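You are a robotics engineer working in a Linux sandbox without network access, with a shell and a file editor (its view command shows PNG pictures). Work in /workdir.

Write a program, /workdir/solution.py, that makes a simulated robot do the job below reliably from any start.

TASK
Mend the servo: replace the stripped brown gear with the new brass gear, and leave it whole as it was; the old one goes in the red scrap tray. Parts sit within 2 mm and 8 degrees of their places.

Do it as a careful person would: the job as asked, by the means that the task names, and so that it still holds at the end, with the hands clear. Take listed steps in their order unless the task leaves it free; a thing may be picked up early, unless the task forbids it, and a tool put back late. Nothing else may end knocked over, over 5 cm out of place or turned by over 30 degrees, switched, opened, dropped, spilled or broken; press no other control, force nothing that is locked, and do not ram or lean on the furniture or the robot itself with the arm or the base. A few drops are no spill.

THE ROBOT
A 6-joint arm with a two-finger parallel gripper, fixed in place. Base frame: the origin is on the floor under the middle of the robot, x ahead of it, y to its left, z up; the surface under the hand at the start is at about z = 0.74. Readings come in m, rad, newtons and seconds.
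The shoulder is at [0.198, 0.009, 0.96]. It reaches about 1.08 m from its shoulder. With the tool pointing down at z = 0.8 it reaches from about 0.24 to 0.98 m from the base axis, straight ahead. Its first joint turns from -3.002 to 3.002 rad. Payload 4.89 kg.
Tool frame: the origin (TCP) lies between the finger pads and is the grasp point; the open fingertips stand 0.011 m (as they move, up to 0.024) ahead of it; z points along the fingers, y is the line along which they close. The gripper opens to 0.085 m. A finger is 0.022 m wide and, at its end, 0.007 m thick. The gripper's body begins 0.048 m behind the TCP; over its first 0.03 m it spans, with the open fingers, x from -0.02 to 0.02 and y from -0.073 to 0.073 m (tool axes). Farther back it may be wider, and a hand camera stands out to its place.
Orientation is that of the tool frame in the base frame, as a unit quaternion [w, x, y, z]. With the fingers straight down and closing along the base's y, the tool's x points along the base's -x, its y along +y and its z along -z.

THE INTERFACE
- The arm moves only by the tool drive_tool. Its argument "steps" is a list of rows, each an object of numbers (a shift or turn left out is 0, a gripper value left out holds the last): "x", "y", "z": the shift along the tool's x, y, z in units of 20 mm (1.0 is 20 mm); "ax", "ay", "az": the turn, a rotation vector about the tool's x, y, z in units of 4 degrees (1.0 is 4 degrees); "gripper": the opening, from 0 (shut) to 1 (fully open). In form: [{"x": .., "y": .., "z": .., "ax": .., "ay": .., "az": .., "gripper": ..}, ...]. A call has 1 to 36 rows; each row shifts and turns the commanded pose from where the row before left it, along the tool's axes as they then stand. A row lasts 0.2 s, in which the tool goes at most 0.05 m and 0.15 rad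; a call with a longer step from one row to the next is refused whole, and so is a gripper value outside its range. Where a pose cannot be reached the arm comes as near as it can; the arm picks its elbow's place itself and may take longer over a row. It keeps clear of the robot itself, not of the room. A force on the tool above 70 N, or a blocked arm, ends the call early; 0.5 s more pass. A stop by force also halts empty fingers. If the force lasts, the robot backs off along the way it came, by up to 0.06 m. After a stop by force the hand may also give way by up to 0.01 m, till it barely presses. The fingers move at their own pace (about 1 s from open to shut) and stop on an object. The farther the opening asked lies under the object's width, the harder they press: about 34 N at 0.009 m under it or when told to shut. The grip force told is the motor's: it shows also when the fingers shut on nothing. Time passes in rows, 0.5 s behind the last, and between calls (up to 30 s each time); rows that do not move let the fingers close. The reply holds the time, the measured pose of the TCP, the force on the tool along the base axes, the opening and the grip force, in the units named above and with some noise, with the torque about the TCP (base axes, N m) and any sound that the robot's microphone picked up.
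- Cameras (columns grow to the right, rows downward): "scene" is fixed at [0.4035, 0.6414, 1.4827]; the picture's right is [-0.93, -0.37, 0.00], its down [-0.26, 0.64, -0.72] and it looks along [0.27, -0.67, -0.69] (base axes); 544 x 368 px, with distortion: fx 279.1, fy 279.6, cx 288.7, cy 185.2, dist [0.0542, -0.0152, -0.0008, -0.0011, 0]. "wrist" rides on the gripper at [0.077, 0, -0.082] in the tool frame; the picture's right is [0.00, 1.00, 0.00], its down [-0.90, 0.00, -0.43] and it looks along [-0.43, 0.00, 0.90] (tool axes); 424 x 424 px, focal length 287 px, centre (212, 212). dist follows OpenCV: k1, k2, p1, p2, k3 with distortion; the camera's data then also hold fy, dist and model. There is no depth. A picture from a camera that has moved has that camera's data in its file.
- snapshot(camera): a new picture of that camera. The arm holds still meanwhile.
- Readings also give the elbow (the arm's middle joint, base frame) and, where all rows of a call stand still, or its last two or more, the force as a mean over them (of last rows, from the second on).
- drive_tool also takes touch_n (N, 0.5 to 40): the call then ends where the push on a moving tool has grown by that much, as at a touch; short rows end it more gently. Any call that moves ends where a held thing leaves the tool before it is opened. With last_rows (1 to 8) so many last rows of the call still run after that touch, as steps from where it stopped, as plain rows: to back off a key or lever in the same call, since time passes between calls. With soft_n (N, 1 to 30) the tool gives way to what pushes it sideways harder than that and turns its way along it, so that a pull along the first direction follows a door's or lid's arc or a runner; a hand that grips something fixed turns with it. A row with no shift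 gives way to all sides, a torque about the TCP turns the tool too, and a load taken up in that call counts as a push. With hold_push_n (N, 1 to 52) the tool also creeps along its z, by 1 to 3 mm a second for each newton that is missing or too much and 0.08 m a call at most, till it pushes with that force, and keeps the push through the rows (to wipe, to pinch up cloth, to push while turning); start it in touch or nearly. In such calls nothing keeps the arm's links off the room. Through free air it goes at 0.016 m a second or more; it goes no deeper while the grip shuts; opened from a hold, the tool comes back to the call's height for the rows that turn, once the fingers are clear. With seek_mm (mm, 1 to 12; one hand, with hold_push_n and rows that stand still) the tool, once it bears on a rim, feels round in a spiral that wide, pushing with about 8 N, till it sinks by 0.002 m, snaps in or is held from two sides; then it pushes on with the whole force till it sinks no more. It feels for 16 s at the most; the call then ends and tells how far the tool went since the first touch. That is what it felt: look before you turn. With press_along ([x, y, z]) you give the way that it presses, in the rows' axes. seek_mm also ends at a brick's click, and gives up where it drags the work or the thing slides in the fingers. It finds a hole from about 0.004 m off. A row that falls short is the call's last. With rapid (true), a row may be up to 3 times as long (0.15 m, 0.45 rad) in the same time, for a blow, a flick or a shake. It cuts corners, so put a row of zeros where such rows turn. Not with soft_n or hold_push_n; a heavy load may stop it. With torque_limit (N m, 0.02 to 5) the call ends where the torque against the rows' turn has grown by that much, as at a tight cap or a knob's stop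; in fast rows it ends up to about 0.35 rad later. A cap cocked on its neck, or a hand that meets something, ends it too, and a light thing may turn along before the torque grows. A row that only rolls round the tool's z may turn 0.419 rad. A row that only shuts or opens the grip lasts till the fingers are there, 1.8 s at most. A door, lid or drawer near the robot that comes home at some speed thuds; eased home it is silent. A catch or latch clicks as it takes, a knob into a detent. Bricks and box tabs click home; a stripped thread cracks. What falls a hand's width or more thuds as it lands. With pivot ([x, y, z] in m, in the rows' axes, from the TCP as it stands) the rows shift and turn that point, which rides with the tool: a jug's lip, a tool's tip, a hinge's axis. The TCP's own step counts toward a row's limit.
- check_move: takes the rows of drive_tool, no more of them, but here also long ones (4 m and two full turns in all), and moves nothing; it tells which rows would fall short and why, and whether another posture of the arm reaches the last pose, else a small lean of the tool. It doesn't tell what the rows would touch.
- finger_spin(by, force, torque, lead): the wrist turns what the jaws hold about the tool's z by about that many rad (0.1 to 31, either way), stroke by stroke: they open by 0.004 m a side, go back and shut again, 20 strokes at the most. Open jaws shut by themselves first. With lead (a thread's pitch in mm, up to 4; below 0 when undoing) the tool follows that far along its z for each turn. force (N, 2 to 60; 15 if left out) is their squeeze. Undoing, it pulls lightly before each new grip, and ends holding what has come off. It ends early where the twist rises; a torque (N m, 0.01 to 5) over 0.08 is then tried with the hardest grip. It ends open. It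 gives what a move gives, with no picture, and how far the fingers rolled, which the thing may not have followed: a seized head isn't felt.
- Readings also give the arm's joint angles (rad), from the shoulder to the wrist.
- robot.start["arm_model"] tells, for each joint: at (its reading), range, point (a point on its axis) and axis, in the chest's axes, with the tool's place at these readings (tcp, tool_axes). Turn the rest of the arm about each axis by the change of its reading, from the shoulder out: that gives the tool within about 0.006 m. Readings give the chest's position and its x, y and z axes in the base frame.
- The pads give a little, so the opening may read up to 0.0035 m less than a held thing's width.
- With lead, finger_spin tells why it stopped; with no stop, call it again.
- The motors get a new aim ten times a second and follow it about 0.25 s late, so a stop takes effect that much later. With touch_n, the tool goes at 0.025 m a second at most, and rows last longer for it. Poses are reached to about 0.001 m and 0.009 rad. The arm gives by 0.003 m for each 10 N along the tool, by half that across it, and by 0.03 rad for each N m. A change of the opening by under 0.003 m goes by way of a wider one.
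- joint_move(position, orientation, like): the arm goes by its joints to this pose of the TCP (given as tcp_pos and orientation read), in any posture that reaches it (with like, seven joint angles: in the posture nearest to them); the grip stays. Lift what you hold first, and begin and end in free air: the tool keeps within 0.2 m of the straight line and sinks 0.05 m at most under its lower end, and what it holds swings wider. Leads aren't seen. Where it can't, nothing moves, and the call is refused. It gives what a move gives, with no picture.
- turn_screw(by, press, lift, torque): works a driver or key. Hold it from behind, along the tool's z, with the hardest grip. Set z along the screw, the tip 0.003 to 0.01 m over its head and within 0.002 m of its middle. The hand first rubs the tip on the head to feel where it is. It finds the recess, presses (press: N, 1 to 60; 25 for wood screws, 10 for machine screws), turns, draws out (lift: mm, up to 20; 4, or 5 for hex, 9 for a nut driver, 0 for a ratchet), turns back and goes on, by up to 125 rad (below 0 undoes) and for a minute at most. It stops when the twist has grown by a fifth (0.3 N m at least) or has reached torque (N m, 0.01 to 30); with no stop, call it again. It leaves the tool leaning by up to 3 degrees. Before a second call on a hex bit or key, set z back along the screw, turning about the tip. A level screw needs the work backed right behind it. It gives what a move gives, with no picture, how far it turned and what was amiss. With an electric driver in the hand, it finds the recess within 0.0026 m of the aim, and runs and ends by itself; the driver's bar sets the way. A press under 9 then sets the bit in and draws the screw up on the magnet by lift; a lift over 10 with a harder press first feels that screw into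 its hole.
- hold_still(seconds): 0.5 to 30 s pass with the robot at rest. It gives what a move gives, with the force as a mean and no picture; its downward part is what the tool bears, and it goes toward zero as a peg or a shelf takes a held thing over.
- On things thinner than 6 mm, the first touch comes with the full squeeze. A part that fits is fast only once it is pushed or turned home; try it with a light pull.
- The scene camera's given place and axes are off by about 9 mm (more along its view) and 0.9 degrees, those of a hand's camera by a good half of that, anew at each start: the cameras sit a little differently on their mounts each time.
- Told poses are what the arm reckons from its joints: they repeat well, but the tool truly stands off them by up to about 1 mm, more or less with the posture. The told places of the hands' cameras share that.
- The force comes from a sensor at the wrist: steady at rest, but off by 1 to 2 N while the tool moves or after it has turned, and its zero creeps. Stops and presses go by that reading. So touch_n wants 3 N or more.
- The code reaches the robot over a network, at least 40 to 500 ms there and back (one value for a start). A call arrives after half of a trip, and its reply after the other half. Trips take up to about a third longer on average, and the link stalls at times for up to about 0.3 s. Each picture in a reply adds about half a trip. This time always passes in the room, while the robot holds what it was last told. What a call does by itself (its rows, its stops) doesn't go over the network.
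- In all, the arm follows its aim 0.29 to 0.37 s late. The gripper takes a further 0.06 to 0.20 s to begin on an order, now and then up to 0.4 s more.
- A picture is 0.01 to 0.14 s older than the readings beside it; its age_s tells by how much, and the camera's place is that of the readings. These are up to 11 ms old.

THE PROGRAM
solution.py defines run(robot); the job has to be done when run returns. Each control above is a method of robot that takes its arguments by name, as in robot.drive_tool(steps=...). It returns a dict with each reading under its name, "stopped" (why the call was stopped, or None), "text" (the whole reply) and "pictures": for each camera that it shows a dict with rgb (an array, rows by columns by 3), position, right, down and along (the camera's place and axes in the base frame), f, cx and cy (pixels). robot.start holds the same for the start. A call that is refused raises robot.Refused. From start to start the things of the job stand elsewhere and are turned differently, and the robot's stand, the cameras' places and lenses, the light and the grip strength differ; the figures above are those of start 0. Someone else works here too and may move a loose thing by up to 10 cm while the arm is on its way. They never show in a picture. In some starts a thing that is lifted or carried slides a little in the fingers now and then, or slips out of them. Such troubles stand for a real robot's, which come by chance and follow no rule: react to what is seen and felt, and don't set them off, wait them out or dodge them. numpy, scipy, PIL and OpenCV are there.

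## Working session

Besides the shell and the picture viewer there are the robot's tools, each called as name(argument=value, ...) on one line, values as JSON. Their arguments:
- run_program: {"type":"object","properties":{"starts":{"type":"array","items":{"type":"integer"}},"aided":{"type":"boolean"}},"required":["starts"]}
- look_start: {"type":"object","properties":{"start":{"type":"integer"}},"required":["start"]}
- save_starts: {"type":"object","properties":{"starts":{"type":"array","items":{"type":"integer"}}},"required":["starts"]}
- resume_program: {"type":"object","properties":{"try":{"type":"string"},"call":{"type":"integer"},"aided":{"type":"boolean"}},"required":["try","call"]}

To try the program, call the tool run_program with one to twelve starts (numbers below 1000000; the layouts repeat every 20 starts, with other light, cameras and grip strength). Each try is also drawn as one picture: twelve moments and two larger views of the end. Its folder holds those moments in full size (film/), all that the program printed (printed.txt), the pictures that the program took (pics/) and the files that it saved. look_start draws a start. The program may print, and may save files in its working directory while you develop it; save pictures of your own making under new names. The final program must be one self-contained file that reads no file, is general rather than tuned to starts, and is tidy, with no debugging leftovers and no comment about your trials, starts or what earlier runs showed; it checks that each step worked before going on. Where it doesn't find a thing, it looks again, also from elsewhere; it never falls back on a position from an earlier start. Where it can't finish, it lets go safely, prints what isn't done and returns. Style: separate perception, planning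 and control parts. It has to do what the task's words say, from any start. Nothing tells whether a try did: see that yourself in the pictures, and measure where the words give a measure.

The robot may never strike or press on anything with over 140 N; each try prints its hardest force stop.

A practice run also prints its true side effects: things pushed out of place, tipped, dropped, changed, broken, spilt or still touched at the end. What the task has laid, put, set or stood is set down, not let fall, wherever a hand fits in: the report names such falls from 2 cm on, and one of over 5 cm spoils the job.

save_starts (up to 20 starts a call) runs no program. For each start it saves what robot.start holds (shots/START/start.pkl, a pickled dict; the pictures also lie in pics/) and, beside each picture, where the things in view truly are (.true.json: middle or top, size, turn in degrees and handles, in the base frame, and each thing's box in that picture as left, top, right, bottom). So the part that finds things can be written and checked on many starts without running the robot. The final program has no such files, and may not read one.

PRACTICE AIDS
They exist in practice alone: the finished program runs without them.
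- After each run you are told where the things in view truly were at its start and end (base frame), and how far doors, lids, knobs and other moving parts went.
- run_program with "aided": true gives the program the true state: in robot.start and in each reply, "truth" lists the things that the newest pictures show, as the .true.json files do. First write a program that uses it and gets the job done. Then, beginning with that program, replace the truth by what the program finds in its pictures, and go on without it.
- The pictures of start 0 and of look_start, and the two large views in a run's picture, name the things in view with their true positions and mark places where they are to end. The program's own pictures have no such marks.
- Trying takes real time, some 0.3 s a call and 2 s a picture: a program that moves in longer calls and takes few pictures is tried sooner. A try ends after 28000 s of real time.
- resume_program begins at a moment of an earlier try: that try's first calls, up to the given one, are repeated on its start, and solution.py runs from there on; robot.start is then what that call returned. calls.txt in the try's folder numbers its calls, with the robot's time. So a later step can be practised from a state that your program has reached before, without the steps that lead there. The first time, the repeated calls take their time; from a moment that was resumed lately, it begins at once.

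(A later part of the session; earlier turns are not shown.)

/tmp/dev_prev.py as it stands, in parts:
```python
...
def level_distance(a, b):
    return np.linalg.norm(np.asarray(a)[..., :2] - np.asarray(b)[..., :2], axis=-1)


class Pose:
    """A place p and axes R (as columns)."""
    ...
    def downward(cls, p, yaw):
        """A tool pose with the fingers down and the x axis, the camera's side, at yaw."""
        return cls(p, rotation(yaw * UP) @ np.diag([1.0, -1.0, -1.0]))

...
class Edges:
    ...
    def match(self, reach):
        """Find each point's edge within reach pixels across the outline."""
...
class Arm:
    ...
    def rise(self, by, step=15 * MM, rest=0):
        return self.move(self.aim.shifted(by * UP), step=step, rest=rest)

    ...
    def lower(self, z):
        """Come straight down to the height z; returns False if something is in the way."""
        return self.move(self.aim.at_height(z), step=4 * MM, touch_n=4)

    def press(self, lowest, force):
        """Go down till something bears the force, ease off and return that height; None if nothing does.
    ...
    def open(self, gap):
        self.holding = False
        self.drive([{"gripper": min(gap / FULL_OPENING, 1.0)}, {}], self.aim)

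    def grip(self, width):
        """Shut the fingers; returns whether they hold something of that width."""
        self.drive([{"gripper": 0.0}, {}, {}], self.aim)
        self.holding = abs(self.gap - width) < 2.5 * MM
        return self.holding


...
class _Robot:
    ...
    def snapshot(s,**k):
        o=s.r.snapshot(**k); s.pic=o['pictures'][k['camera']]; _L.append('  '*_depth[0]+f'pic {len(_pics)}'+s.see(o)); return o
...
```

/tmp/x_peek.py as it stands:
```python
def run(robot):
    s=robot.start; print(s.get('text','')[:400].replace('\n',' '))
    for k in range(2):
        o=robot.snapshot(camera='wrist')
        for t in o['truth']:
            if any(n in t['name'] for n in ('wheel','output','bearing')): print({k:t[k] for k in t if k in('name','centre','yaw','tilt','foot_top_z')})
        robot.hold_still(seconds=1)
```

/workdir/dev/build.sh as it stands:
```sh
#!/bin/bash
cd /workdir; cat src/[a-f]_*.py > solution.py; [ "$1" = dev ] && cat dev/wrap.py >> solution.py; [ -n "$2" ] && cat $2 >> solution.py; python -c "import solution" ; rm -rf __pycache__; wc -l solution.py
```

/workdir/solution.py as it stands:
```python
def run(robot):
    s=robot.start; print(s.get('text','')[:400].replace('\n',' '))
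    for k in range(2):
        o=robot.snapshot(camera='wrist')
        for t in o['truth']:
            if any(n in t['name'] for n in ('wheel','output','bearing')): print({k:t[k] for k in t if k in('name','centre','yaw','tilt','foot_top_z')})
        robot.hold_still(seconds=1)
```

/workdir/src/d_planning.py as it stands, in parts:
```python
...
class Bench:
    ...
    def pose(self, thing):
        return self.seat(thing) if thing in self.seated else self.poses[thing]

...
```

resume_program(try="066_start863113", call=53, aided=true)

```text
start 863113: the program ran to its end; ended at 92 s after 4 calls; force stops 0; side effects: servo horn is still touched; picture: runs/068_start863113/film.png
truly, at the start (base frame, m): servo in its vice middle [0.634, -0.299, 0.779], turned -115.0 degrees; grey output gear middle [0.64, -0.285, 0.819], turned -115.0 degrees; black gear cover middle [0.634, -0.299, 0.808], turned -115.0 degrees; red servo wheel middle [0.64, -0.285, 0.829], turned -115.0 degrees; scrap tray top [0.625, -0.132, 0.744], turned -113.0 degrees; red scrap tray middle [0.625, -0.132, 0.755], turned -113.0 degrees; servo leaflet middle [0.856, -0.245, 0.873], turned -89.0 degrees; white servo tray middle [0.621, -0.581, 0.749], turned -95.0 degrees
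truly, at the end (base frame, m): servo in its vice middle [0.634, -0.299, 0.779], turned -115.0 degrees; black gear cover middle [0.634, -0.299, 0.808], turned -115.0 degrees; red servo wheel middle [0.641, -0.285, 0.839], turned -114.0 degrees; scrap tray top [0.625, -0.132, 0.744], turned -113.0 degrees; red scrap tray middle [0.625, -0.132, 0.755], turned -113.0 degrees; servo leaflet middle [0.856, -0.245, 0.873], turned -89.0 degrees; white servo tray middle [0.621, -0.581, 0.749], turned -95.0 degrees
clock: 89.0 tcp_pos: [0.64, -0.2851, 0.8586] orientation: [0.0, 0.765, 0.644, 0.0] ft_force: [0.4, 0.3, -1.1] wrist_torque: [-0.02, 0.04, -0.01] finger_gap: 0.0288 grasp_force: 37.8 joint angles: [-0.667, 0.525, 0.0, 1.665, 2.189, 1.571, 1.075] elbow: [0.2321, -0.1261, 1.3279] joints allow a turn about the tool's z of: [1.92, -4.014] chest position: [0.0, 0.0001, 0.96] chest axes: [[1.0, 0.0, 0.0]
{'name': 'red servo wheel', 'centre': [0.641, -0.285, 0.839], 'yaw': -114.0, 'tilt': 0, 'foot_top_z': [0.834, 0.844]}
{'name': 'red servo wheel', 'centre': [0.641, -0.285, 0.839], 'yaw': -114.0, 'tilt': 0, 'foot_top_z': [0.834, 0.844]}
```

resume_program(try="066_start863113", call=55, aided=true)

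```text
start 863113: the program ran to its end; ended at 96 s after 4 calls; force stops 0; side effects: servo horn is still touched; picture: runs/069_start863113/film.png
truly, at the start (base frame, m): servo in its vice middle [0.634, -0.299, 0.779], turned -115.0 degrees; grey output gear middle [0.64, -0.285, 0.819], turned -115.0 degrees; black gear cover middle [0.634, -0.299, 0.808], turned -115.0 degrees; red servo wheel middle [0.64, -0.285, 0.829], turned -115.0 degrees; scrap tray top [0.625, -0.132, 0.744], turned -113.0 degrees; red scrap tray middle [0.625, -0.132, 0.755], turned -113.0 degrees; servo leaflet middle [0.856, -0.245, 0.873], turned -89.0 degrees; white servo tray middle [0.621, -0.581, 0.749], turned -95.0 degrees
truly, at the end (base frame, m): servo in its vice middle [0.634, -0.299, 0.779], turned -115.0 degrees; black gear cover middle [0.634, -0.299, 0.808], turned -115.0 degrees; red servo wheel middle [0.528, -0.25, 0.78], turned -114.0 degrees; scrap tray top [0.625, -0.132, 0.744], turned -113.0 degrees; red scrap tray middle [0.625, -0.132, 0.755], turned -113.0 degrees; servo leaflet middle [0.856, -0.245, 0.873], turned -89.0 degrees; white servo tray middle [0.621, -0.581, 0.749], turned -95.0 degrees
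clock: 92.9 tcp_pos: [0.5271, -0.2499, 0.799] orientation: [0.0, 0.765, 0.644, 0.0] ft_force: [0.2, 0.3, -0.1] mean force: [0.35, 0.01, -0.39] wrist_torque: [-0.03, 0.01, 0.0] finger_gap: 0.0288 grasp_force: 37.6 joint angles: [-0.747, 0.412, 0.0, 2.063, 2.475, 1.571, 0.995] elbow: [0.1901, -0.111, 1.3488] joints allow a turn about the tool's z of: [1.92, -4.014] chest position: [0.0, 0.0001, 0.96
{'name': 'red servo wheel', 'centre': [0.528, -0.249, 0.78], 'yaw': -114.0, 'tilt': 0, 'foot_top_z': [0.775, 0.785]}
{'name': 'red servo wheel', 'centre': [0.528, -0.25, 0.78], 'yaw': -114.0, 'tilt': 0, 'foot_top_z': [0.775, 0.785]}
```

resume_program(try="066_start941921", call=51, aided=true)

```text
start 941921: the program ran to its end; ended at 92 s after 4 calls; force stops 0; side effects: servo horn is still touched; picture: runs/070_start941921/film.png
truly, at the start (base frame, m): servo in its vice middle [0.647, -0.359, 0.779], turned -122.0 degrees; new brass gear middle [0.587, -0.605, 0.75], turned -132.0 degrees; black gear cover middle [0.647, -0.359, 0.808], turned -122.0 degrees; red servo wheel middle [0.656, -0.346, 0.829], turned -122.0 degrees; scrap tray top [0.607, -0.182, 0.744], turned -76.0 degrees; red scrap tray middle [0.607, -0.182, 0.755], turned -76.0 degrees; teal junior t-shirt middle [0.616, 0.2, 0.778], its own corners (two of the hem, then the upper outer ends) [[0.609, 0.176, 0.773], [0.641, 0.198, 0.746], [0.557, 0.223, 0.745], [0.712, 0.26, 0.745]], the middle of its top edge [0.631, 0.269, 0.746], 17% lying open; white laundry tub middle [0.61, 0.21, 0.775], turned 0.0 degrees; servo leaflet middle [0.853, -0.336, 0.873], turned -92.0 degrees
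truly, at the end (base frame, m): servo in its vice middle [0.647, -0.359, 0.779], turned -122.0 degrees; new brass gear middle [0.587, -0.605, 0.75], turned -132.0 degrees; black gear cover middle [0.647, -0.359, 0.808], turned -122.0 degrees; red servo wheel middle [0.656, -0.346, 0.839], turned -122.0 degrees; scrap tray top [0.607, -0.182, 0.744], turned -76.0 degrees; servo leaflet middle [0.853, -0.336, 0.873], turned -92.0 degrees; red scrap tray middle [0.607, -0.182, 0.755], turned -76.0 degrees; white servo tray middle [0.607, -0.617, 0.749], turned -97.0 degrees
clock: 88.3 tcp_pos: [0.6568, -0.3453, 0.8595] orientation: [-0.001, 0.805, 0.594, 0.0] ft_force: [-0.4, 0.3, -0.9] wrist_torque: [-0.03, -0.06, -0.01] finger_gap: 0.0288 grasp_force: 44.4 joint angles: [-0.721, 0.611, 0.0, 1.515, 2.124, 1.569, 1.15] elbow: [0.2481, -0.1549, 1.308] joints allow a turn about the tool's z of: [1.92, -4.189] chest position: [-0.0001, -0.0001, 0.9599] chest axes: [[1.
{'name': 'red servo wheel', 'centre': [0.656, -0.347, 0.839], 'yaw': -122.0, 'tilt': 0, 'foot_top_z': [0.834, 0.844]}
{'name': 'red servo wheel', 'centre': [0.656, -0.346, 0.839], 'yaw': -122.0, 'tilt': 0, 'foot_top_z': [0.834, 0.844]}
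```

resume_program(try="066_start941921", call=53, aided=true)

```text
start 941921: the program ran to its end; ended at 96 s after 4 calls; force stops 0; side effects: servo horn is still touched; picture: runs/071_start941921/film.png
truly, at the start (base frame, m): servo in its vice middle [0.647, -0.359, 0.779], turned -122.0 degrees; new brass gear middle [0.587, -0.605, 0.75], turned -132.0 degrees; black gear cover middle [0.647, -0.359, 0.808], turned -122.0 degrees; red servo wheel middle [0.656, -0.346, 0.829], turned -122.0 degrees; scrap tray top [0.607, -0.182, 0.744], turned -76.0 degrees; red scrap tray middle [0.607, -0.182, 0.755], turned -76.0 degrees; teal junior t-shirt middle [0.616, 0.2, 0.778], its own corners (two of the hem, then the upper outer ends) [[0.609, 0.176, 0.773], [0.641, 0.198, 0.746], [0.557, 0.223, 0.745], [0.712, 0.26, 0.745]], the middle of its top edge [0.631, 0.269, 0.746], 17% lying open; white laundry tub middle [0.61, 0.21, 0.775], turned 0.0 degrees; servo leaflet middle [0.853, -0.336, 0.873], turned -92.0 degrees
truly, at the end (base frame, m): servo in its vice middle [0.647, -0.359, 0.779], turned -122.0 degrees; new brass gear middle [0.587, -0.605, 0.75], turned -132.0 degrees; black gear cover middle [0.647, -0.359, 0.808], turned -122.0 degrees; red servo wheel middle [0.535, -0.311, 0.78], turned -122.0 degrees; red scrap tray middle [0.607, -0.182, 0.755], turned -76.0 degrees; servo leaflet middle [0.853, -0.336, 0.873], turned -92.0 degrees; white servo tray middle [0.607, -0.617, 0.749], turned -97.0 degrees
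clock: 92.3 tcp_pos: [0.536, -0.3101, 0.7998] orientation: [-0.001, 0.805, 0.594, 0.0] ft_force: [-0.4, 0.0, -0.4] mean force: [-0.06, -0.26, -0.44] wrist_torque: [-0.01, -0.06, 0.0] finger_gap: 0.0288 grasp_force: 44.9 joint angles: [-0.815, 0.476, 0.0, 1.948, 2.423, 1.571, 1.056] elbow: [0.1991, -0.1371, 1.3381] joints allow a turn about the tool's z of: [1.92, -4.014] chest position: [-0.0001, 
{'name': 'red servo wheel', 'centre': [0.535, -0.311, 0.78], 'yaw': -122.0, 'tilt': 0, 'foot_top_z': [0.775, 0.785]}
{'name': 'red servo wheel', 'centre': [0.535, -0.311, 0.78], 'yaw': -122.0, 'tilt': 0, 'foot_top_z': [0.775, 0.785]}
```

resume_program(try="066_start863113", call=58, aided=true)

```text
start 863113: the program ran to its end; ended at 104 s after 4 calls; force stops 0; side effects: servo horn is still touched; picture: runs/072_start863113/film.png
truly, at the start (base frame, m): servo in its vice middle [0.634, -0.299, 0.779], turned -115.0 degrees; grey output gear middle [0.64, -0.285, 0.819], turned -115.0 degrees; black gear cover middle [0.634, -0.299, 0.808], turned -115.0 degrees; red servo wheel middle [0.64, -0.285, 0.829], turned -115.0 degrees; scrap tray top [0.625, -0.132, 0.744], turned -113.0 degrees; red scrap tray middle [0.625, -0.132, 0.755], turned -113.0 degrees; servo leaflet middle [0.856, -0.245, 0.873], turned -89.0 degrees; white servo tray middle [0.621, -0.581, 0.749], turned -95.0 degrees
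truly, at the end (base frame, m): servo in its vice middle [0.634, -0.299, 0.779], turned -115.0 degrees; black gear cover middle [0.634, -0.299, 0.808], turned -115.0 degrees; red servo wheel middle [0.528, -0.25, 0.745], turned -114.0 degrees; scrap tray top [0.625, -0.132, 0.744], turned -113.0 degrees; red scrap tray middle [0.625, -0.132, 0.755], turned -113.0 degrees; servo leaflet middle [0.856, -0.245, 0.873], turned -89.0 degrees; white servo tray middle [0.621, -0.581, 0.749], turned -95.0 degrees
clock: 100.4 tcp_pos: [0.5271, -0.2501, 0.7642] orientation: [0.0, 0.765, 0.644, 0.0] ft_force: [-0.8, 0.3, 2.4] mean force: [-0.63, 0.58, 2.28] wrist_torque: [0.02, -0.04, 0.0] finger_gap: 0.0288 grasp_force: 37.6 joint angles: [-0.747, 0.489, 0.0, 2.077, 2.566, 1.571, 0.995] elbow: [0.2111, -0.131, 1.3348] joints allow a turn about the tool's z of: [1.92, -4.014] chest position: [0.0, 0.0001, 0.
{'name': 'red servo wheel', 'centre': [0.528, -0.25, 0.745], 'yaw': -114.0, 'tilt': 0, 'foot_top_z': [0.74, 0.75]}
{'name': 'red servo wheel', 'centre': [0.528, -0.25, 0.745], 'yaw': -114.0, 'tilt': 0, 'foot_top_z': [0.74, 0.75]}
```

resume_program(try="066_start863113", call=60, aided=true)

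```text
start 863113: the program ran to its end; ended at 106 s after 4 calls; force stops 0; side effects: servo horn is still touched; picture: runs/073_start863113/film.png
truly, at the start (base frame, m): servo in its vice middle [0.634, -0.299, 0.779], turned -115.0 degrees; grey output gear middle [0.64, -0.285, 0.819], turned -115.0 degrees; black gear cover middle [0.634, -0.299, 0.808], turned -115.0 degrees; red servo wheel middle [0.64, -0.285, 0.829], turned -115.0 degrees; scrap tray top [0.625, -0.132, 0.744], turned -113.0 degrees; red scrap tray middle [0.625, -0.132, 0.755], turned -113.0 degrees; servo leaflet middle [0.856, -0.245, 0.873], turned -89.0 degrees; white servo tray middle [0.621, -0.581, 0.749], turned -95.0 degrees
truly, at the end (base frame, m): servo in its vice middle [0.634, -0.299, 0.779], turned -115.0 degrees; black gear cover middle [0.634, -0.299, 0.808], turned -115.0 degrees; red servo wheel middle [0.528, -0.25, 0.745], turned -114.0 degrees; scrap tray top [0.625, -0.132, 0.744], turned -113.0 degrees; red scrap tray middle [0.625, -0.132, 0.755], turned -113.0 degrees; servo leaflet middle [0.856, -0.245, 0.873], turned -89.0 degrees; white servo tray middle [0.621, -0.581, 0.749], turned -95.0 degrees
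clock: 102.6 tcp_pos: [0.5271, -0.2501, 0.7642] orientation: [0.0, 0.765, 0.644, 0.0] ft_force: [-0.4, 0.0, -0.1] wrist_torque: [-0.02, -0.06, -0.01] finger_gap: 0.0288 grasp_force: 37.8 joint angles: [-0.747, 0.489, 0.0, 2.077, 2.566, 1.571, 0.995] elbow: [0.2111, -0.1311, 1.3349] joints allow a turn about the tool's z of: [1.92, -4.014] chest position: [0.0, 0.0001, 0.96] chest axes: [[1.0, 0.0,
{'name': 'red servo wheel', 'centre': [0.528, -0.25, 0.745], 'yaw': -114.0, 'tilt': 0, 'foot_top_z': [0.74, 0.75]}
{'name': 'red servo wheel', 'centre': [0.528, -0.25, 0.745], 'yaw': -114.0, 'tilt': 0, 'foot_top_z': [0.74, 0.75]}
```

resume_program(try="066_start863113", call=61, aided=true)

```text
start 863113: the program ran to its end; ended at 107 s after 4 calls; force stops 0; side effects: none; picture: runs/074_start863113/film.png
truly, at the start (base frame, m): servo in its vice middle [0.634, -0.299, 0.779], turned -115.0 degrees; grey output gear middle [0.64, -0.285, 0.819], turned -115.0 degrees; black gear cover middle [0.634, -0.299, 0.808], turned -115.0 degrees; red servo wheel middle [0.64, -0.285, 0.829], turned -115.0 degrees; scrap tray top [0.625, -0.132, 0.744], turned -113.0 degrees; red scrap tray middle [0.625, -0.132, 0.755], turned -113.0 degrees; servo leaflet middle [0.856, -0.245, 0.873], turned -89.0 degrees; white servo tray middle [0.621, -0.581, 0.749], turned -95.0 degrees
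truly, at the end (base frame, m): servo in its vice middle [0.634, -0.299, 0.779], turned -115.0 degrees; black gear cover middle [0.634, -0.299, 0.808], turned -115.0 degrees; red servo wheel middle [0.528, -0.25, 0.745], turned -115.0 degrees; scrap tray top [0.625, -0.132, 0.744], turned -113.0 degrees; red scrap tray middle [0.625, -0.132, 0.755], turned -113.0 degrees; servo leaflet middle [0.856, -0.245, 0.873], turned -89.0 degrees; white servo tray middle [0.621, -0.581, 0.749], turned -95.0 degrees
clock: 103.9 tcp_pos: [0.5272, -0.2501, 0.7642] orientation: [0.0, 0.765, 0.644, 0.0] ft_force: [-0.4, 0.1, -0.3] mean force: [-0.29, 0.07, -0.28] wrist_torque: [0.0, -0.07, -0.01] finger_gap: 0.0408 grasp_force: 0.1 joint angles: [-0.747, 0.489, 0.0, 2.077, 2.566, 1.571, 0.995] elbow: [0.2111, -0.131, 1.3348] joints allow a turn about the tool's z of: [1.92, -4.014] chest position: [0.0, 0.0001, 
{'name': 'red servo wheel', 'centre': [0.528, -0.25, 0.745], 'yaw': -115.0, 'tilt': 0, 'foot_top_z': [0.74, 0.75]}
{'name': 'red servo wheel', 'centre': [0.528, -0.25, 0.745], 'yaw': -115.0, 'tilt': 0, 'foot_top_z': [0.74, 0.75]}
```

resume_program(try="066_start863113", call=62, aided=true)

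```text
start 863113: the program ran to its end; ended at 109 s after 4 calls; force stops 0; side effects: none; picture: runs/075_start863113/film.png
truly, at the start (base frame, m): servo in its vice middle [0.634, -0.299, 0.779], turned -115.0 degrees; grey output gear middle [0.64, -0.285, 0.819], turned -115.0 degrees; black gear cover middle [0.634, -0.299, 0.808], turned -115.0 degrees; red servo wheel middle [0.64, -0.285, 0.829], turned -115.0 degrees; scrap tray top [0.625, -0.132, 0.744], turned -113.0 degrees; red scrap tray middle [0.625, -0.132, 0.755], turned -113.0 degrees; servo leaflet middle [0.856, -0.245, 0.873], turned -89.0 degrees; white servo tray middle [0.621, -0.581, 0.749], turned -95.0 degrees
truly, at the end (base frame, m): servo in its vice middle [0.634, -0.299, 0.779], turned -115.0 degrees; black gear cover middle [0.634, -0.299, 0.808], turned -115.0 degrees; red servo wheel middle [0.528, -0.25, 0.745], turned -115.0 degrees; scrap tray top [0.625, -0.132, 0.744], turned -113.0 degrees; red scrap tray middle [0.625, -0.132, 0.755], turned -113.0 degrees; servo leaflet middle [0.856, -0.245, 0.873], turned -89.0 degrees; white servo tray middle [0.621, -0.581, 0.749], turned -95.0 degrees
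clock: 105.6 tcp_pos: [0.5268, -0.2498, 0.7994] orientation: [0.0, 0.765, 0.644, 0.0] ft_force: [-0.2, 0.1, -1.1] wrist_torque: [-0.03, -0.05, -0.02] finger_gap: 0.0408 grasp_force: 0.0 joint angles: [-0.747, 0.412, 0.0, 2.063, 2.475, 1.571, 0.995] elbow: [0.1891, -0.1101, 1.3499] joints allow a turn about the tool's z of: [1.92, -4.014] chest position: [0.0, 0.0001, 0.96] chest axes: [[1.0, 0.0, 
{'name': 'red servo wheel', 'centre': [0.528, -0.25, 0.745], 'yaw': -115.0, 'tilt': 0, 'foot_top_z': [0.74, 0.75]}
{'name': 'red servo wheel', 'centre': [0.528, -0.25, 0.745], 'yaw': -115.0, 'tilt': 0, 'foot_top_z': [0.74, 0.75]}
```

resume_program(try="066_start863113", call=64, aided=true)

```text
start 863113: the program ran to its end; ended at 114 s after 4 calls; force stops 0; side effects: none; picture: runs/076_start863113/film.png
truly, at the start (base frame, m): servo in its vice middle [0.634, -0.299, 0.779], turned -115.0 degrees; grey output gear middle [0.64, -0.285, 0.819], turned -115.0 degrees; black gear cover middle [0.634, -0.299, 0.808], turned -115.0 degrees; red servo wheel middle [0.64, -0.285, 0.829], turned -115.0 degrees; scrap tray top [0.625, -0.132, 0.744], turned -113.0 degrees; red scrap tray middle [0.625, -0.132, 0.755], turned -113.0 degrees; servo leaflet middle [0.856, -0.245, 0.873], turned -89.0 degrees; white servo tray middle [0.621, -0.581, 0.749], turned -95.0 degrees
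truly, at the end (base frame, m): servo in its vice middle [0.634, -0.299, 0.779], turned -115.0 degrees; grey output gear middle [0.64, -0.285, 0.819], turned -115.0 degrees; black gear cover middle [0.634, -0.299, 0.808], turned -115.0 degrees; red servo wheel middle [0.528, -0.25, 0.745], turned -115.0 degrees; scrap tray top [0.625, -0.132, 0.744], turned -113.0 degrees; red scrap tray middle [0.625, -0.132, 0.755], turned -113.0 degrees; servo leaflet middle [0.856, -0.245, 0.873], turned -89.0 degrees; white servo tray middle [0.621, -0.581, 0.749], turned -95.0 degrees
clock: 110.5 tcp_pos: [0.5267, -0.2497, 0.8862] orientation: [0.0, 0.342, 0.94, 0.001] ft_force: [-3.1, -1.2, -1.6] mean force: [-2.88, -1.12, -1.57] wrist_torque: [0.2, -0.41, -0.06] finger_gap: 0.0408 grasp_force: 0.1 joint angles: [-0.749, 0.25, 0.0, 1.991, 2.239, 1.569, -0.051] elbow: [0.1421, -0.066, 1.3718] joints allow a turn about the tool's z of: [2.967, -2.967] chest position: [0.0, 0.00
{'name': 'grey output gear', 'centre': [0.64, -0.285, 0.819], 'yaw': -115.0, 'tilt': 0, 'foot_top_z': [0.807, 0.831]}
{'name': 'red servo wheel', 'centre': [0.528, -0.25, 0.745], 'yaw': -115.0, 'tilt': 0, 'foot_top_z': [0.74, 0.75]}
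{'name': 'grey output gear', 'centre': [0.64, -0.285, 0.819], 'yaw': -115.0, 'tilt': 0, 'foot_top_z': [0.807, 0.831]}
{'name': 'red servo wheel', 'centre': [0.528, -0.25, 0.745], 'yaw': -115.0, 'tilt': 0, 'foot_top_z': [0.74, 0.75]}
```

```bash
cd /workdir && sed -n '100,122p' runs/066_start929719/calls.txt | tr '\n' ';'; echo; sed -n '192,212p' runs/066_start941921/calls.txt | tr '\n' ';'; ls runs/066_start863113/film runs/066_start941921/film; cat > /tmp/x_flip.py <<'EOF'

def _run(robot):
    arm=Arm(robot); arm.aim=Pose.downward(arm.pose.p,arm.pose.yaw); z=arm.pose.p[2]; out=[]
    def W():
        robot.snapshot(camera='scene') if 0 else None
        return [t for t in _T.values() if 'wheel' in t['name']][0]
    for k in range(60):
        arm.open(41*MM); arm.rise(HOVER,10*MM,rest=1); t=W()
        if t['tilt']>5 or level_distance(t['centre'],arm.pose.p)>4*MM: out.append((k,t['centre'],t['tilt'])); break
        arm.lower(z+0.6*MM); arm.grip(29*MM); arm.rise(10*MM,3*MM,rest=2); arm.press(z-10*MM,2)
    print(k,out,t['centre'],t['yaw'])
EOF
dev/build.sh dev /tmp/x_flip.py
```

```text
100 180.4 s drive_tool;101 183.4 s drive_tool;102 185.4 s drive_tool;103 187.2 s drive_tool;104 188.4 s drive_tool;105 190.9 s drive_tool;106 192.3 s drive_tool;107 194.1 s drive_tool;108 195.3 s drive_tool;109 198.6 s drive_tool;110 198.8 s snapshot;111 202.3 s drive_tool;112 202.4 s snapshot;113 203.6 s drive_tool;114 206.6 s drive_tool;115 206.7 s snapshot;116 211.7 s drive_tool;117 211.8 s snapshot;118 216.7 s drive_tool;119 216.8 s snapshot;120 219.4 s drive_tool;121 222.4 s drive_tool;122 222.5 s snapshot;
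192 361.2 s drive_tool;193 366.0 s drive_tool;194 366.1 s snapshot;195 370.9 s drive_tool;196 371.0 s snapshot;197 373.5 s drive_tool;198 379.0 s drive_tool;199 379.1 s snapshot;200 382.7 s drive_tool;201 382.8 s snapshot;202 387.8 s drive_tool;203 387.9 s snapshot;204 392.0 s drive_tool;205 392.1 s snapshot;206 396.4 s drive_tool;207 396.5 s snapshot;208 399.8 s drive_tool;209 399.9 s snapshot;210 402.4 s drive_tool;211 402.5 s snapshot;212 406.0 s drive_tool;runs/066_start863113/film:
00_0s.png
01_26s.png
02_61s.png
03_86s.png
04_115s.png
05_146s.png
06_195s.png
07_243s.png
08_303s.png
09_375s.png
10_494s.png
11_584s.png

runs/066_start941921/film:
00_0s.png
01_26s.png
02_55s.png
03_80s.png
04_105s.png
05_138s.png
06_175s.png
07_220s.png
08_273s.png
09_342s.png
10_429s.png
11_511s.png
1471 solution.py
```

resume_program(try="066_start863113", call=60, aided=true)

```text
start 863113: the program ran to its end; ended at 1043 s after 480 calls; force stops 0; side effects: servo horn is still touched; picture: runs/077_start863113/film.png
truly, at the start (base frame, m): servo in its vice middle [0.634, -0.299, 0.779], turned -115.0 degrees; grey output gear middle [0.64, -0.285, 0.819], turned -115.0 degrees; black gear cover middle [0.634, -0.299, 0.808], turned -115.0 degrees; red servo wheel middle [0.64, -0.285, 0.829], turned -115.0 degrees; scrap tray top [0.625, -0.132, 0.744], turned -113.0 degrees; red scrap tray middle [0.625, -0.132, 0.755], turned -113.0 degrees; servo leaflet middle [0.856, -0.245, 0.873], turned -89.0 degrees; white servo tray middle [0.621, -0.581, 0.749], turned -95.0 degrees
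truly, at the end (base frame, m): servo in its vice middle [0.634, -0.299, 0.779], turned -115.0 degrees; black gear cover middle [0.634, -0.299, 0.808], turned -115.0 degrees; red servo wheel middle [0.528, -0.248, 0.745], turned -115.0 degrees; scrap tray top [0.625, -0.132, 0.744], turned -113.0 degrees; red scrap tray middle [0.625, -0.132, 0.755], turned -113.0 degrees; servo leaflet middle [0.856, -0.245, 0.873], turned -89.0 degrees; white servo tray middle [0.621, -0.581, 0.749], turned -95.0 degrees
59 [] [0.528, -0.248, 0.745] -115.0
TRUTH ['wheel[14.6 -117.6 -84.0]@0/1', '?']; 0 pics cpu 1;
```

```bash
cd /workdir && cp /tmp/x_peek.py solution.py; sed -n '176,192p' runs/066_start941921/calls.txt | tr '\n' ';'; echo; python - <<'EOF'
import re,glob,numpy as np
# every time a thing that was not in the hand changed its place
for f in sorted(glob.glob('/workdir/runs/0[2-6]*/log.txt')):
    last={}; prevg=0
    for l in open(f):
        m=re.match(r'\s*([\d.]+) n(\d+)(t?) \[(\S+) (\S+) (\S+)\]@(\S+)/\S+ F\[.*?\] g(\S+)',l)
        for n,x,y,z,yaw,tilt in re.findall(r'\|(\w+) \[(\S+) (\S+) (\S+)\]@(\S+)/(\S+)',l):
            p=np.array([x,y,z],float)
            if m and n in last and last[n][0][2]<760 and p[2]<760 and np.linalg.norm(p-last[n][0])>10 and n not in('bearing','tray'):
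                d=p-last[n][0]; print(f.split('/')[-2],n,m[1],'d',d[:2],'dir %.0f'%np.degrees(np.arctan2(d[1],d[0])),'tool',m[7],'z',m[6],'g',m[8],'dist %.0f'%np.hypot(float(m[4])-last[n][0][0],float(m[5])-last[n][0][1]),last[n][1],'->',yaw,tilt)
            last[n]=(p,yaw)
EOF
```

```text
176 330.3 s snapshot;177 334.2 s drive_tool;178 334.2 s snapshot;179 335.9 s drive_tool;180 337.4 s drive_tool;181 340.4 s drive_tool;182 342.4 s drive_tool;183 344.1 s drive_tool;184 345.9 s drive_tool;185 348.3 s drive_tool;186 349.7 s drive_tool;187 351.2 s drive_tool;188 354.8 s drive_tool;189 354.9 s snapshot;190 359.8 s drive_tool;191 359.9 s snapshot;192 361.2 s drive_tool;
020_start20 servo 94.6 d [-1.  0.] dir 180 tool 150.9 z 764.9 g 28.8 dist 1 -44.0 -> -44.0 0
020_start21 servo 475.3 d [1. 0.] dir 0 tool 72.4 z 773.4 g 28.8 dist 1 -122.0 -> -123.0 0
020_start22 servo 442.8 d [-1.  1.] dir 135 tool 134.4 z 775.5 g 28.8 dist 1 -61.0 -> -61.0 1
020_start23 brown 491.5 d [21. 22.] dir 46 tool -101.8 z 806.6 g 40.9 dist 3 78.0 -> 73.0 0
020_start24 servo 490.5 d [0. 1.] dir 90 tool 176.1 z 774.2 g 28.8 dist 1 -19.0 -> -19.0 1
020_start25 servo 432.7 d [-1. -1.] dir -135 tool 116.7 z 775.0 g 28.9 dist 1 -78.0 -> -78.0 1
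020_start26 servo 96.7 d [ 0. -1.] dir -90 tool -157.7 z 764.2 g 28.8 dist 2 7.0 -> 7.0 0
020_start26 servo 440.7 d [  7. -60.] dir -83 tool -157.6 z 798.5 g 40.8 dist 1 7.0 -> 16.0 0
020_start27 servo 492.4 d [0. 1.] dir 90 tool 170.1 z 773.7 g 28.7 dist 1 -25.0 -> -25.0 1
020_start29 servo 473.5 d [-1. -1.] dir -135 tool 110.0 z 775.0 g 28.9 dist 1 -85.0 -> -85.0 0
020_start31 servo 504.1 d [ 0. -1.] dir -90 tool 147.1 z 774.4 g 28.8 dist 1 -48.0 -> -48.0 0
021_start32 servo 456.9 d [0. 1.] dir 90 tool 87.4 z 774.4 g 28.8 dist 0 -108.0 -> -108.0 0
021_start33 servo 111.7 d [1. 0.] dir 0 tool 80.3 z 764.5 g 28.7 dist 0 -115.0 -> -115.0 0
021_start34 servo 93.9 d [-1.  0.] dir 180 tool 120.0 z 765.1 g 28.8 dist 0 -76.0 -> -76.0 0
021_start34 servo 409.3 d [0. 0.] dir 0 tool 119.6 z 775.4 g 28.8 dist 1 -76.0 -> -76.0 1
021_start35 servo 414.5 d [55. -6.] dir -6 tool 111.2 z 800.8 g 40.8 dist 1 -84.0 -> -83.0 0
021_start35 servo 445.1 d [-1.  0.] dir 180 tool 111.9 z 774.1 g 28.9 dist 1 -83.0 -> -83.0 1
021_start36 servo 453.1 d [0. 1.] dir 90 tool -164.0 z 774.3 g 28.7 dist 1 1.0 -> 1.0 0
021_start37 servo 109.6 d [0. 1.] dir 90 tool -154.9 z 765.2 g 28.9 dist 1 10.0 -> 10.0 0
021_start38 servo 538.3 d [-1.  0.] dir 180 tool 61.5 z 775.5 g 28.8 dist 1 -134.0 -> -134.0 0
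021_start39 servo 99.4 d [ 0. -1.] dir -90 tool 151.5 z 764.6 g 28.9 dist 0 -44.0 -> -44.0 0
021_start40 servo 96.3 d [-1.  0.] dir 180 tool 150.6 z 764.7 g 28.8 dist 0 -44.0 -> -44.0 0
021_start40 gear 360.7 d [-57.  54.] dir 137 tool 135.8 z 803.6 g 46.3 dist 1 -44.0 -> -45.0 0
021_start42 servo 92.5 d [ 0. -1.] dir -90 tool 134.2 z 764.6 g 28.8 dist 0 -61.0 -> -61.0 0
021_start42 servo 437.9 d [0. 1.] dir 90 tool 134.4 z 773.9 g 28.8 dist 1 -61.0 -> -61.0 1
021_start43 servo 112.8 d [ 0. -1.] dir -90 tool 150.9 z 764.9 g 28.8 dist 1 -44.0 -> -44.0 0
021_start43 servo 508.3 d [-1.  0.] dir 180 tool 150.8 z 775.5 g 28.8 dist 0 -44.0 -> -44.0 0
024_start18 servo 458.3 d [0. 0.] dir 0 tool 61.7 z 774.8 g 28.7 dist 0 -134.0 -> -133.0 1
024_start37 servo 111.3 d [ 1. -1.] dir -45 tool -154.8 z 765.7 g 28.9 dist 0 10.0 -> 10.0 0
024_start37 servo 510.6 d [0. 1.] dir 90 tool -155.2 z 774.9 g 28.9 dist 1 10.0 -> 10.0 0
026_start3246 servo 235.0 d [ 0. -1.] dir -90 tool -157.7 z 764.7 g 28.8 dist 1 7.0 -> 7.0 0
026_start3246 servo 617.4 d [ 46. -23.] dir -27 tool -157.5 z 799.6 g 41.6 dist 1 7.0 -> -5.0 0
026_start3246 servo 655.5 d [0. 1.] dir 90 tool -170.5 z 774.5 g 28.8 dist 1 -5.0 -> -5.0 1
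026_start7650 servo 484.0 d [ -5. -80.] dir -94 tool 154.3 z 799.4 g 40.7 dist 0 -41.0 -> -39.0 0
027_start21017 brass 336.1 d [1. 0.] dir 0 tool -141.6 z 769.7 g 8.4 dist 2 -44.0 -> -44.0 0
027_start22018 servo 502.0 d [-1.  0.] dir 180 tool 61.1 z 774.0 g 28.9 dist 1 -134.0 -> -134.0 1
027_start23019 servo 494.2 d [1. 1.] dir 45 tool 151.2 z 774.6 g 28.9 dist 2 -44.0 -> -44.0 1
027_start24000 gear 203.0 d [-86.   9.] dir 174 tool 135.8 z 811.0 g 21.7 dist 86 -44.0 -> -39.0 0
027_start27003 servo 524.1 d [1. 1.] dir 45 tool 150.8 z 774.4 g 28.8 dist 1 -44.0 -> -44.0 1
027_start28004 servo 99.2 d [-1.  0.] dir 180 tool 175.8 z 765.0 g 28.9 dist 1 -20.0 -> -20.0 0
027_start28004 servo 435.7 d [-66. -25.] dir -159 tool 175.8 z 800.0 g 41.1 dist 1 -20.0 -> -21.0 0
027_start29005 servo 101.2 d [ 0. -1.] dir -90 tool 116.9 z 765.0 g 28.8 dist 0 -78.0 -> -78.0 0
027_start29005 gear 378.8 d [25. 48.] dir 62 tool 102.0 z 803.1 g 46.4 dist 1 -78.0 -> -78.0 0
027_start29005 servo 483.2 d [0. 1.] dir 90 tool 116.9 z 774.4 g 28.8 dist 1 -78.0 -> -78.0 1
027_start30006 servo 507.0 d [-1.  1.] dir 135 tool -157.4 z 774.5 g 28.8 dist 1 7.0 -> 7.0 1
027_start31007 servo 105.2 d [ 0. -1.] dir -90 tool 169.7 z 764.6 g 28.8 dist 1 -25.0 -> -25.0 0
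027_start31007 servo 458.7 d [0. 1.] dir 90 tool 170.0 z 773.6 g 28.8 dist 1 -25.0 -> -25.0 1
028_start18 servo 617.2 d [-1.  0.] dir 180 tool 59.3 z 774.1 g 28.7 dist 1 -135.0 -> -135.0 1
028_start4 servo 656.2 d [0. 1.] dir 90 tool 174.0 z 774.9 g 28.8 dist 0 -21.0 -> -21.0 1
028_start9 servo 572.2 d [-1.  0.] dir 180 tool 110.1 z 773.8 g 28.8 dist 1 -85.0 -> -85.0 1
029_start11 servo 124.1 d [0. 0.] dir 0 tool 147.6 z 763.6 g 29.2 dist 1 -45.0 -> -45.0 0
029_start11 servo 572.9 d [-40. -43.] dir -133 tool 150.1 z 800.4 g 40.8 dist 1 -45.0 -> -46.0 0
029_start11 servo 606.0 d [1. 1.] dir 45 tool 149.9 z 774.4 g 28.8 dist 2 -46.0 -> -45.0 0
029_start14 servo 134.4 d [-1.  0.] dir 180 tool 119.1 z 763.8 g 28.8 dist 1 -75.0 -> -75.0 0
029_start14 servo 590.0 d [0. 1.] dir 90 tool 120.0 z 763.8 g 28.8 dist 1 -75.0 -> -75.0 0
029_start14 servo 619.4 d [1. 0.] dir 0 tool 119.5 z 774.8 g 28.8 dist 1 -75.0 -> -76.0 0
029_start16 servo 602.9 d [-46.  58.] dir 128 tool -163.6 z 799.6 g 40.8 dist 1 1.0 -> -7.0 0
029_start3 servo 114.8 d [-1. -1.] dir -135 tool 150.9 z 764.7 g 28.8 dist 2 -45.0 -> -44.0 0
029_start3 servo 534.0 d [1. 1.] dir 45 tool 150.5 z 773.9 g 28.8 dist 1 -44.0 -> -45.0 0
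035_start421029 servo 101.2 d [-1.  1.] dir 135 tool 109.7 z 764.4 g 28.9 dist 1 -85.0 -> -85.0 0
035_start421029 servo 458.6 d [34. 44.] dir 52 tool 109.7 z 799.5 g 41.1 dist 1 -85.0 -> -84.0 0
035_start421029 servo 494.0 d [-1. -1.] dir -135 tool 155.6 z 773.2 g 30.0 dist 1 -84.0 -> -84.0 1
037_start27003 servo 109.4 d [1. 1.] dir 45 tool 151.1 z 765.1 g 28.8 dist 1 -44.0 -> -44.0 0
037_start40 servo 456.0 d [-1.  0.] dir 180 tool 150.6 z 774.7 g 28.8 dist 0 -44.0 -> -45.0 1
037_start421029 servo 466.7 d [1. 0.] dir 0 tool 110.0 z 774.0 g 28.9 dist 1 -85.0 -> -85.0 1
037_start600008 gear 368.4 d [ 15. -54.] dir -74 tool 171.4 z 803.5 g 46.1 dist 1 -8.0 -> -10.0 0
037_start600011 servo 123.1 d [0. 0.] dir 0 tool 147.2 z 763.9 g 28.8 dist 1 -48.0 -> -48.0 0
037_start600012 servo 474.1 d [1. 0.] dir 0 tool 87.1 z 774.1 g 28.7 dist 1 -108.0 -> -108.0 1
037_start600015 gear 390.5 d [-5. 89.] dir 93 tool 95.7 z 802.8 g 46.1 dist 1 -84.0 -> -82.0 0
037_start600015 servo 495.2 d [-1.  0.] dir 180 tool 111.1 z 774.6 g 28.8 dist 2 -84.0 -> -84.0 1
042_start0 servo 219.5 d [0. 0.] dir 0 tool 150.5 z 763.6 g 29.7 dist 3 -52.0 -> -52.0 26
042_start0 gear 468.2 d [-12. -13.] dir -133 tool 135.3 z 884.9 g 16.3 dist 55 -40.0 -> -32.0 0
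042_start1 servo 131.9 d [0. 0.] dir 0 tool 72.5 z 763.8 g 28.9 dist 0 -122.0 -> -122.0 0
042_start1 servo 348.4 d [-15.  12.] dir 141 tool 57.7 z 884.5 g 16.5 dist 50 -122.0 -> -111.0 0
042_start11 servo 261.6 d [-203.  -65.] dir -162 tool 132.9 z 1079.7 g 42.0 dist 257 44.0 -> -31.0 143
042_start11 servo 263.8 d [  3. -17.] dir -80 tool 151.6 z 1079.6 g 42.0 dist 535 -31.0 -> -72.0 180
042_start3 servo 131.9 d [0. 0.] dir 0 tool 150.8 z 763.3 g 28.8 dist 1 -45.0 -> -45.0 0
042_start5 servo 185.8 d [0. 0.] dir 0 tool 116.5 z 763.5 g 28.8 dist 1 -77.0 -> -77.0 24
042_start5 output 437.3 d [-13.   9.] dir 145 tool 101.8 z 884.7 g 16.1 dist 76 111.0 -> 4.0 113
042_start7 servo 151.5 d [0. 1.] dir 90 tool 169.7 z 764.0 g 28.8 dist 1 -24.0 -> -24.0 0
042_start9 servo 138.3 d [0. 0.] dir 0 tool 110.0 z 763.4 g 28.8 dist 0 -85.0 -> -85.0 0
043_start12 servo 141.8 d [0. 0.] dir 0 tool 86.9 z 763.9 g 28.7 dist 0 -107.0 -> -107.0 0
043_start12 servo 642.6 d [0. 0.] dir 0 tool 87.9 z 774.8 g 28.7 dist 1 -107.0 -> -107.0 1
043_start13 servo 157.1 d [1. 0.] dir 0 tool 80.6 z 764.7 g 29.2 dist 1 -116.0 -> -116.0 0
043_start14 servo 145.0 d [0. 1.] dir 90 tool 119.7 z 764.3 g 28.8 dist 2 -75.0 -> -75.0 0
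043_start15 servo 156.5 d [0. 0.] dir 0 tool 111.0 z 763.9 g 28.8 dist 1 -84.0 -> -84.0 0
043_start16 servo 164.7 d [0. 1.] dir 90 tool -163.9 z 763.8 g 28.8 dist 1 1.0 -> 1.0 0
043_start16 gear 659.0 d [-37. -75.] dir -116 tool -178.6 z 804.1 g 46.4 dist 1 2.0 -> 8.0 0
043_start16 servo 794.7 d [ 0. -1.] dir -90 tool -163.8 z 774.7 g 28.8 dist 0 1.0 -> 1.0 1
043_start17 servo 137.9 d [0. 0.] dir 0 tool -154.7 z 763.5 g 28.8 dist 1 10.0 -> 10.0 0
043_start17 gear 534.0 d [-71.  17.] dir 167 tool -169.6 z 803.5 g 46.4 dist 2 10.0 -> 11.0 0
043_start17 servo 652.3 d [ 0. -1.] dir -90 tool -154.2 z 774.7 g 28.8 dist 1 10.0 -> 11.0 0
043_start19 servo 147.1 d [0. 0.] dir 0 tool 151.4 z 764.2 g 28.9 dist 1 -43.0 -> -43.0 0
043_start19 servo 671.1 d [-1. -1.] dir -135 tool 151.5 z 773.8 g 28.9 dist 1 -43.0 -> -43.0 1
045_start700000 servo 483.5 d [1. 0.] dir 0 tool 150.5 z 774.8 g 28.8 dist 0 -44.0 -> -44.0 1
045_start711021 gear 207.3 d [-51. -18.] dir -161 tool 58.2 z 810.8 g 22.4 dist 78 -122.0 -> -120.0 0
045_start766126 servo 428.8 d [ 0. -1.] dir -90 tool -157.6 z 774.5 g 28.7 dist 1 7.0 -> 7.0 1
045_start777147 servo 552.8 d [0. 0.] dir 0 tool 169.8 z 774.1 g 28.8 dist 1 -25.0 -> -25.0 0
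045_start788168 gear 230.7 d [-69. -41.] dir -149 tool 172.2 z 811.3 g 21.6 dist 83 -8.0 -> -5.0 0
045_start821231 gear 212.9 d [-70.  52.] dir 143 tool 132.8 z 811.3 g 22.1 dist 79 -48.0 -> -44.0 0
046_start777147 servo 628.0 d [ 0. -1.] dir -90 tool 169.4 z 774.0 g 28.8 dist 2 -25.0 -> -25.0 1
050_start810210 brown 378.1 d [ -2. -10.] dir -101 tool -97.1 z 784.9 g 0.0 dist 1 -19.0 -> -75.0 36
051_start821231 brass 517.7 d [5. 9.] dir 61 tool 65.6 z 766.3 g 34.9 dist 17 34.0 -> 48.0 0
053_start1 brown 473.9 d [ 0. -1.] dir -90 tool 52.8 z 768.2 g 23.2 dist 9 -43.0 -> -43.0 131
053_start1 brown 586.0 d [ 8. 11.] dir 54 tool 53.2 z 766.5 g 35.6 dist 17 -37.0 -> -40.0 0
053_start2 brass 776.1 d [5. 9.] dir 61 tool 61.1 z 766.1 g 35.7 dist 16 -82.0 -> -99.0 0
053_start2 output 893.0 d [-17.  -2.] dir -173 tool 74.9 z 895.2 g 0.0 dist 11 -79.0 -> -75.0 0
053_start2 servo 1053.3 d [1. 0.] dir 0 tool 134.4 z 773.4 g 28.7 dist 0 -61.0 -> -61.0 1
053_start3 servo 99.6 d [-1. -1.] dir -135 tool 151.0 z 764.2 g 28.8 dist 2 -44.0 -> -44.0 0
053_start3 brass 617.9 d [ 0. -1.] dir -90 tool 166.3 z 767.5 g 22.8 dist 9 -85.0 -> -85.0 134
053_start3 brass 695.2 d [-12.   4.] dir 162 tool 166.2 z 765.9 g 35.3 dist 18 -114.0 -> -126.0 0
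053_start3 servo 917.8 d [1. 1.] dir 45 tool 150.8 z 773.6 g 28.8 dist 1 -44.0 -> -44.0 1
053_start4 servo 108.3 d [-1.  0.] dir 180 tool 175.9 z 764.6 g 28.8 dist 0 -19.0 -> -19.0 0
053_start4 brown 311.2 d [-9. 91.] dir 96 tool 161.0 z 803.4 g 20.0 dist 3 -20.0 -> -29.0 0
053_start4 brass 770.2 d [0. 0.] dir 0 tool 139.4 z 767.7 g 22.7 dist 10 -56.0 -> -56.0 131
053_start4 brass 908.0 d [-8.  6.] dir 143 tool 139.3 z 766.5 g 34.8 dist 18 175.0 -> 159.0 0
053_start4 servo 1148.3 d [1. 1.] dir 45 tool 176.6 z 774.6 g 28.8 dist 2 -19.0 -> -19.0 0
053_start4 servo 1162.9 d [0. 0.] dir 0 tool 176.4 z 763.7 g 28.8 dist 1 -19.0 -> -19.0 0
053_start4 servo 1193.8 d [0. 1.] dir 90 tool 176.7 z 774.8 g 28.8 dist 1 -19.0 -> -18.0 1
053_start5 brown 469.2 d [ 3. 10.] dir 73 tool 80.8 z 766.2 g 35.5 dist 16 123.0 -> 97.0 0
053_start5 servo 1021.8 d [-1.  0.] dir 180 tool 117.1 z 774.6 g 28.8 dist 1 -78.0 -> -78.0 0
053_start6 servo 93.0 d [0. 0.] dir 0 tool -157.7 z 764.9 g 28.8 dist 1 7.0 -> 7.0 0
053_start7 servo 108.3 d [-1.  0.] dir 180 tool 169.8 z 764.8 g 28.8 dist 1 -26.0 -> -26.0 0
055_start0 brown 698.8 d [0. 0.] dir 0 tool 47.4 z 768.3 g 23.2 dist 9 -108.0 -> -108.0 131
055_start0 brown 774.4 d [7. 7.] dir 45 tool 47.3 z 766.3 g 34.7 dist 18 15.0 -> 31.0 0
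057_start6 brown 604.8 d [-1.  0.] dir 180 tool 151.4 z 768.6 g 23.2 dist 2 -120.0 -> -120.0 131
057_start6 brown 686.4 d [-10.   6.] dir 149 tool 151.4 z 766.3 g 34.8 dist 17 -119.0 -> -120.0 0
058_start11 brown 320.2 d [0. 0.] dir 0 tool 69.2 z 769.2 g 23.2 dist 2 94.0 -> 94.0 131
058_start11 brown 418.9 d [ 2. 11.] dir 80 tool 69.4 z 766.5 g 34.8 dist 18 -148.0 -> -127.0 0
058_start11 brown 453.3 d [ 9. 52.] dir 80 tool 69.6 z 804.4 g 20.8 dist 2 -127.0 -> -120.0 0
058_start12 brown 669.8 d [0. 0.] dir 0 tool 82.6 z 769.9 g 23.2 dist 6 -79.0 -> -79.0 179
058_start12 brown 844.5 d [ 2. 11.] dir 80 tool 82.3 z 766.3 g 34.8 dist 17 48.0 -> 63.0 0
058_start13 servo 109.2 d [1. 0.] dir 0 tool 80.5 z 765.4 g 28.8 dist 1 -115.0 -> -115.0 0
058_start13 servo 1009.1 d [-1.  0.] dir 180 tool 79.8 z 775.4 g 28.8 dist 1 -115.0 -> -115.0 0
058_start700000 servo 95.8 d [-1.  0.] dir 180 tool 150.5 z 764.5 g 28.8 dist 1 -44.0 -> -44.0 0
058_start8 servo 121.0 d [0. 1.] dir 90 tool -172.9 z 764.5 g 28.8 dist 1 -8.0 -> -8.0 0
058_start8 servo 952.7 d [ 0. -1.] dir -90 tool -172.9 z 774.6 g 28.8 dist 1 -8.0 -> -8.0 1
058_start9 brass 1543.2 d [0. 0.] dir 0 tool 54.9 z 768.1 g 22.8 dist 10 162.0 -> 162.0 131
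058_start9 brass 1615.6 d [5. 9.] dir 61 tool 54.8 z 766.1 g 35.2 dist 17 111.0 -> 81.0 0
059_start14 servo 631.9 d [0. 1.] dir 90 tool 119.7 z 775.4 g 28.8 dist 1 -76.0 -> -75.0 0
059_start15 servo 658.4 d [0. 0.] dir 0 tool 110.8 z 775.6 g 28.8 dist 1 -84.0 -> -84.0 1
060_start10 brown 440.5 d [0. 0.] dir 0 tool 145.2 z 768.1 g 22.9 dist 9 -74.0 -> -74.0 133
060_start10 brown 515.6 d [-11.   9.] dir 141 tool 145.2 z 766.5 g 34.9 dist 17 -172.0 -> 165.0 0
060_start16 brown 670.5 d [0. 0.] dir 0 tool -45.0 z 768.2 g 23.2 dist 1 164.0 -> 164.0 132
060_start16 brown 759.4 d [-7.  7.] dir 135 tool 135.1 z 766.7 g 34.8 dist 18 -78.0 -> -61.0 0
060_start16 brass 1042.5 d [63. 32.] dir 27 tool -126.0 z 803.9 g 20.0 dist 2 -98.0 -> -83.0 0
060_start16 servo 1396.7 d [1. 0.] dir 0 tool -163.4 z 774.4 g 28.8 dist 1 1.0 -> 2.0 1
060_start17 servo 94.3 d [ 1. -1.] dir -45 tool -155.2 z 764.8 g 28.8 dist 1 10.0 -> 10.0 0
060_start17 brown 404.4 d [-10.   2.] dir 169 tool 168.1 z 766.2 g 34.9 dist 17 -160.0 -> -175.0 0
060_start18 servo 102.8 d [-1.  0.] dir 180 tool 61.0 z 764.5 g 28.7 dist 1 -134.0 -> -134.0 0
060_start18 brass 945.5 d [ 5. 10.] dir 63 tool 57.5 z 766.1 g 35.3 dist 18 21.0 -> 40.0 0
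060_start18 servo 1174.5 d [0. 1.] dir 90 tool 61.1 z 775.0 g 28.7 dist 2 -134.0 -> -134.0 0
060_start19 servo 105.8 d [0. 1.] dir 90 tool 151.6 z 764.8 g 28.9 dist 1 -44.0 -> -44.0 0
060_start19 brown 341.5 d [0. 0.] dir 0 tool 63.8 z 768.6 g 23.3 dist 10 -2.0 -> -2.0 131
060_start19 brown 422.8 d [4. 8.] dir 63 tool 64.0 z 766.7 g 34.8 dist 16 -45.0 -> -63.0 0
060_start19 servo 960.8 d [ 0. -1.] dir -90 tool 151.6 z 775.1 g 28.9 dist 0 -44.0 -> -44.0 1
060_start711021 servo 99.1 d [-1.  0.] dir 180 tool 73.2 z 764.0 g 28.8 dist 2 -122.0 -> -122.0 0
060_start9 brown 408.6 d [5. 9.] dir 61 tool 54.8 z 766.1 g 35.5 dist 16 -162.0 -> -144.0 0
060_start9 gear 836.4 d [42. 61.] dir 55 tool 95.3 z 802.6 g 46.0 dist 0 -85.0 -> -88.0 0
061_start12 brass 818.3 d [ 2. 11.] dir 80 tool 79.6 z 766.6 g 34.8 dist 18 -66.0 -> -82.0 0
064_start711021 brown 927.2 d [8. 6.] dir 37 tool 44.3 z 765.8 g 34.8 dist 17 -24.0 -> -8.0 0
065_start830000 servo 438.5 d [1. 0.] dir 0 tool 151.2 z 773.9 g 28.8 dist 1 -44.0 -> -44.0 0
065_start831001 gear 217.4 d [-76. -10.] dir -173 tool 57.8 z 811.7 g 22.4 dist 78 -122.0 -> -106.0 0
065_start831001 servo 540.3 d [-1.  0.] dir 180 tool 73.0 z 775.2 g 28.8 dist 1 -122.0 -> -122.0 1
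065_start832002 servo 487.7 d [1. 1.] dir 45 tool 134.5 z 774.2 g 28.7 dist 0 -61.0 -> -60.0 1
065_start833003 servo 102.9 d [ 0. -1.] dir -90 tool 151.3 z 764.5 g 28.9 dist 1 -44.0 -> -44.0 0
065_start834004 servo 467.2 d [-1.  0.] dir 180 tool 175.9 z 774.0 g 28.7 dist 1 -19.0 -> -19.0 0
065_start835005 servo 102.5 d [ 0. -1.] dir -90 tool 116.9 z 765.2 g 28.7 dist 0 -78.0 -> -78.0 0
065_start836006 servo 556.0 d [ 0. -1.] dir -90 tool -157.7 z 774.9 g 28.8 dist 1 7.0 -> 7.0 1
065_start838008 servo 125.8 d [ 0. -1.] dir -90 tool -172.9 z 763.0 g 28.9 dist 1 -8.0 -> -8.0 0
065_start838008 servo 509.9 d [0. 1.] dir 90 tool -172.5 z 773.2 g 28.9 dist 1 -8.0 -> -8.0 0
065_start839009 servo 106.0 d [0. 1.] dir 90 tool 110.0 z 764.9 g 28.7 dist 1 -85.0 -> -85.0 0
```

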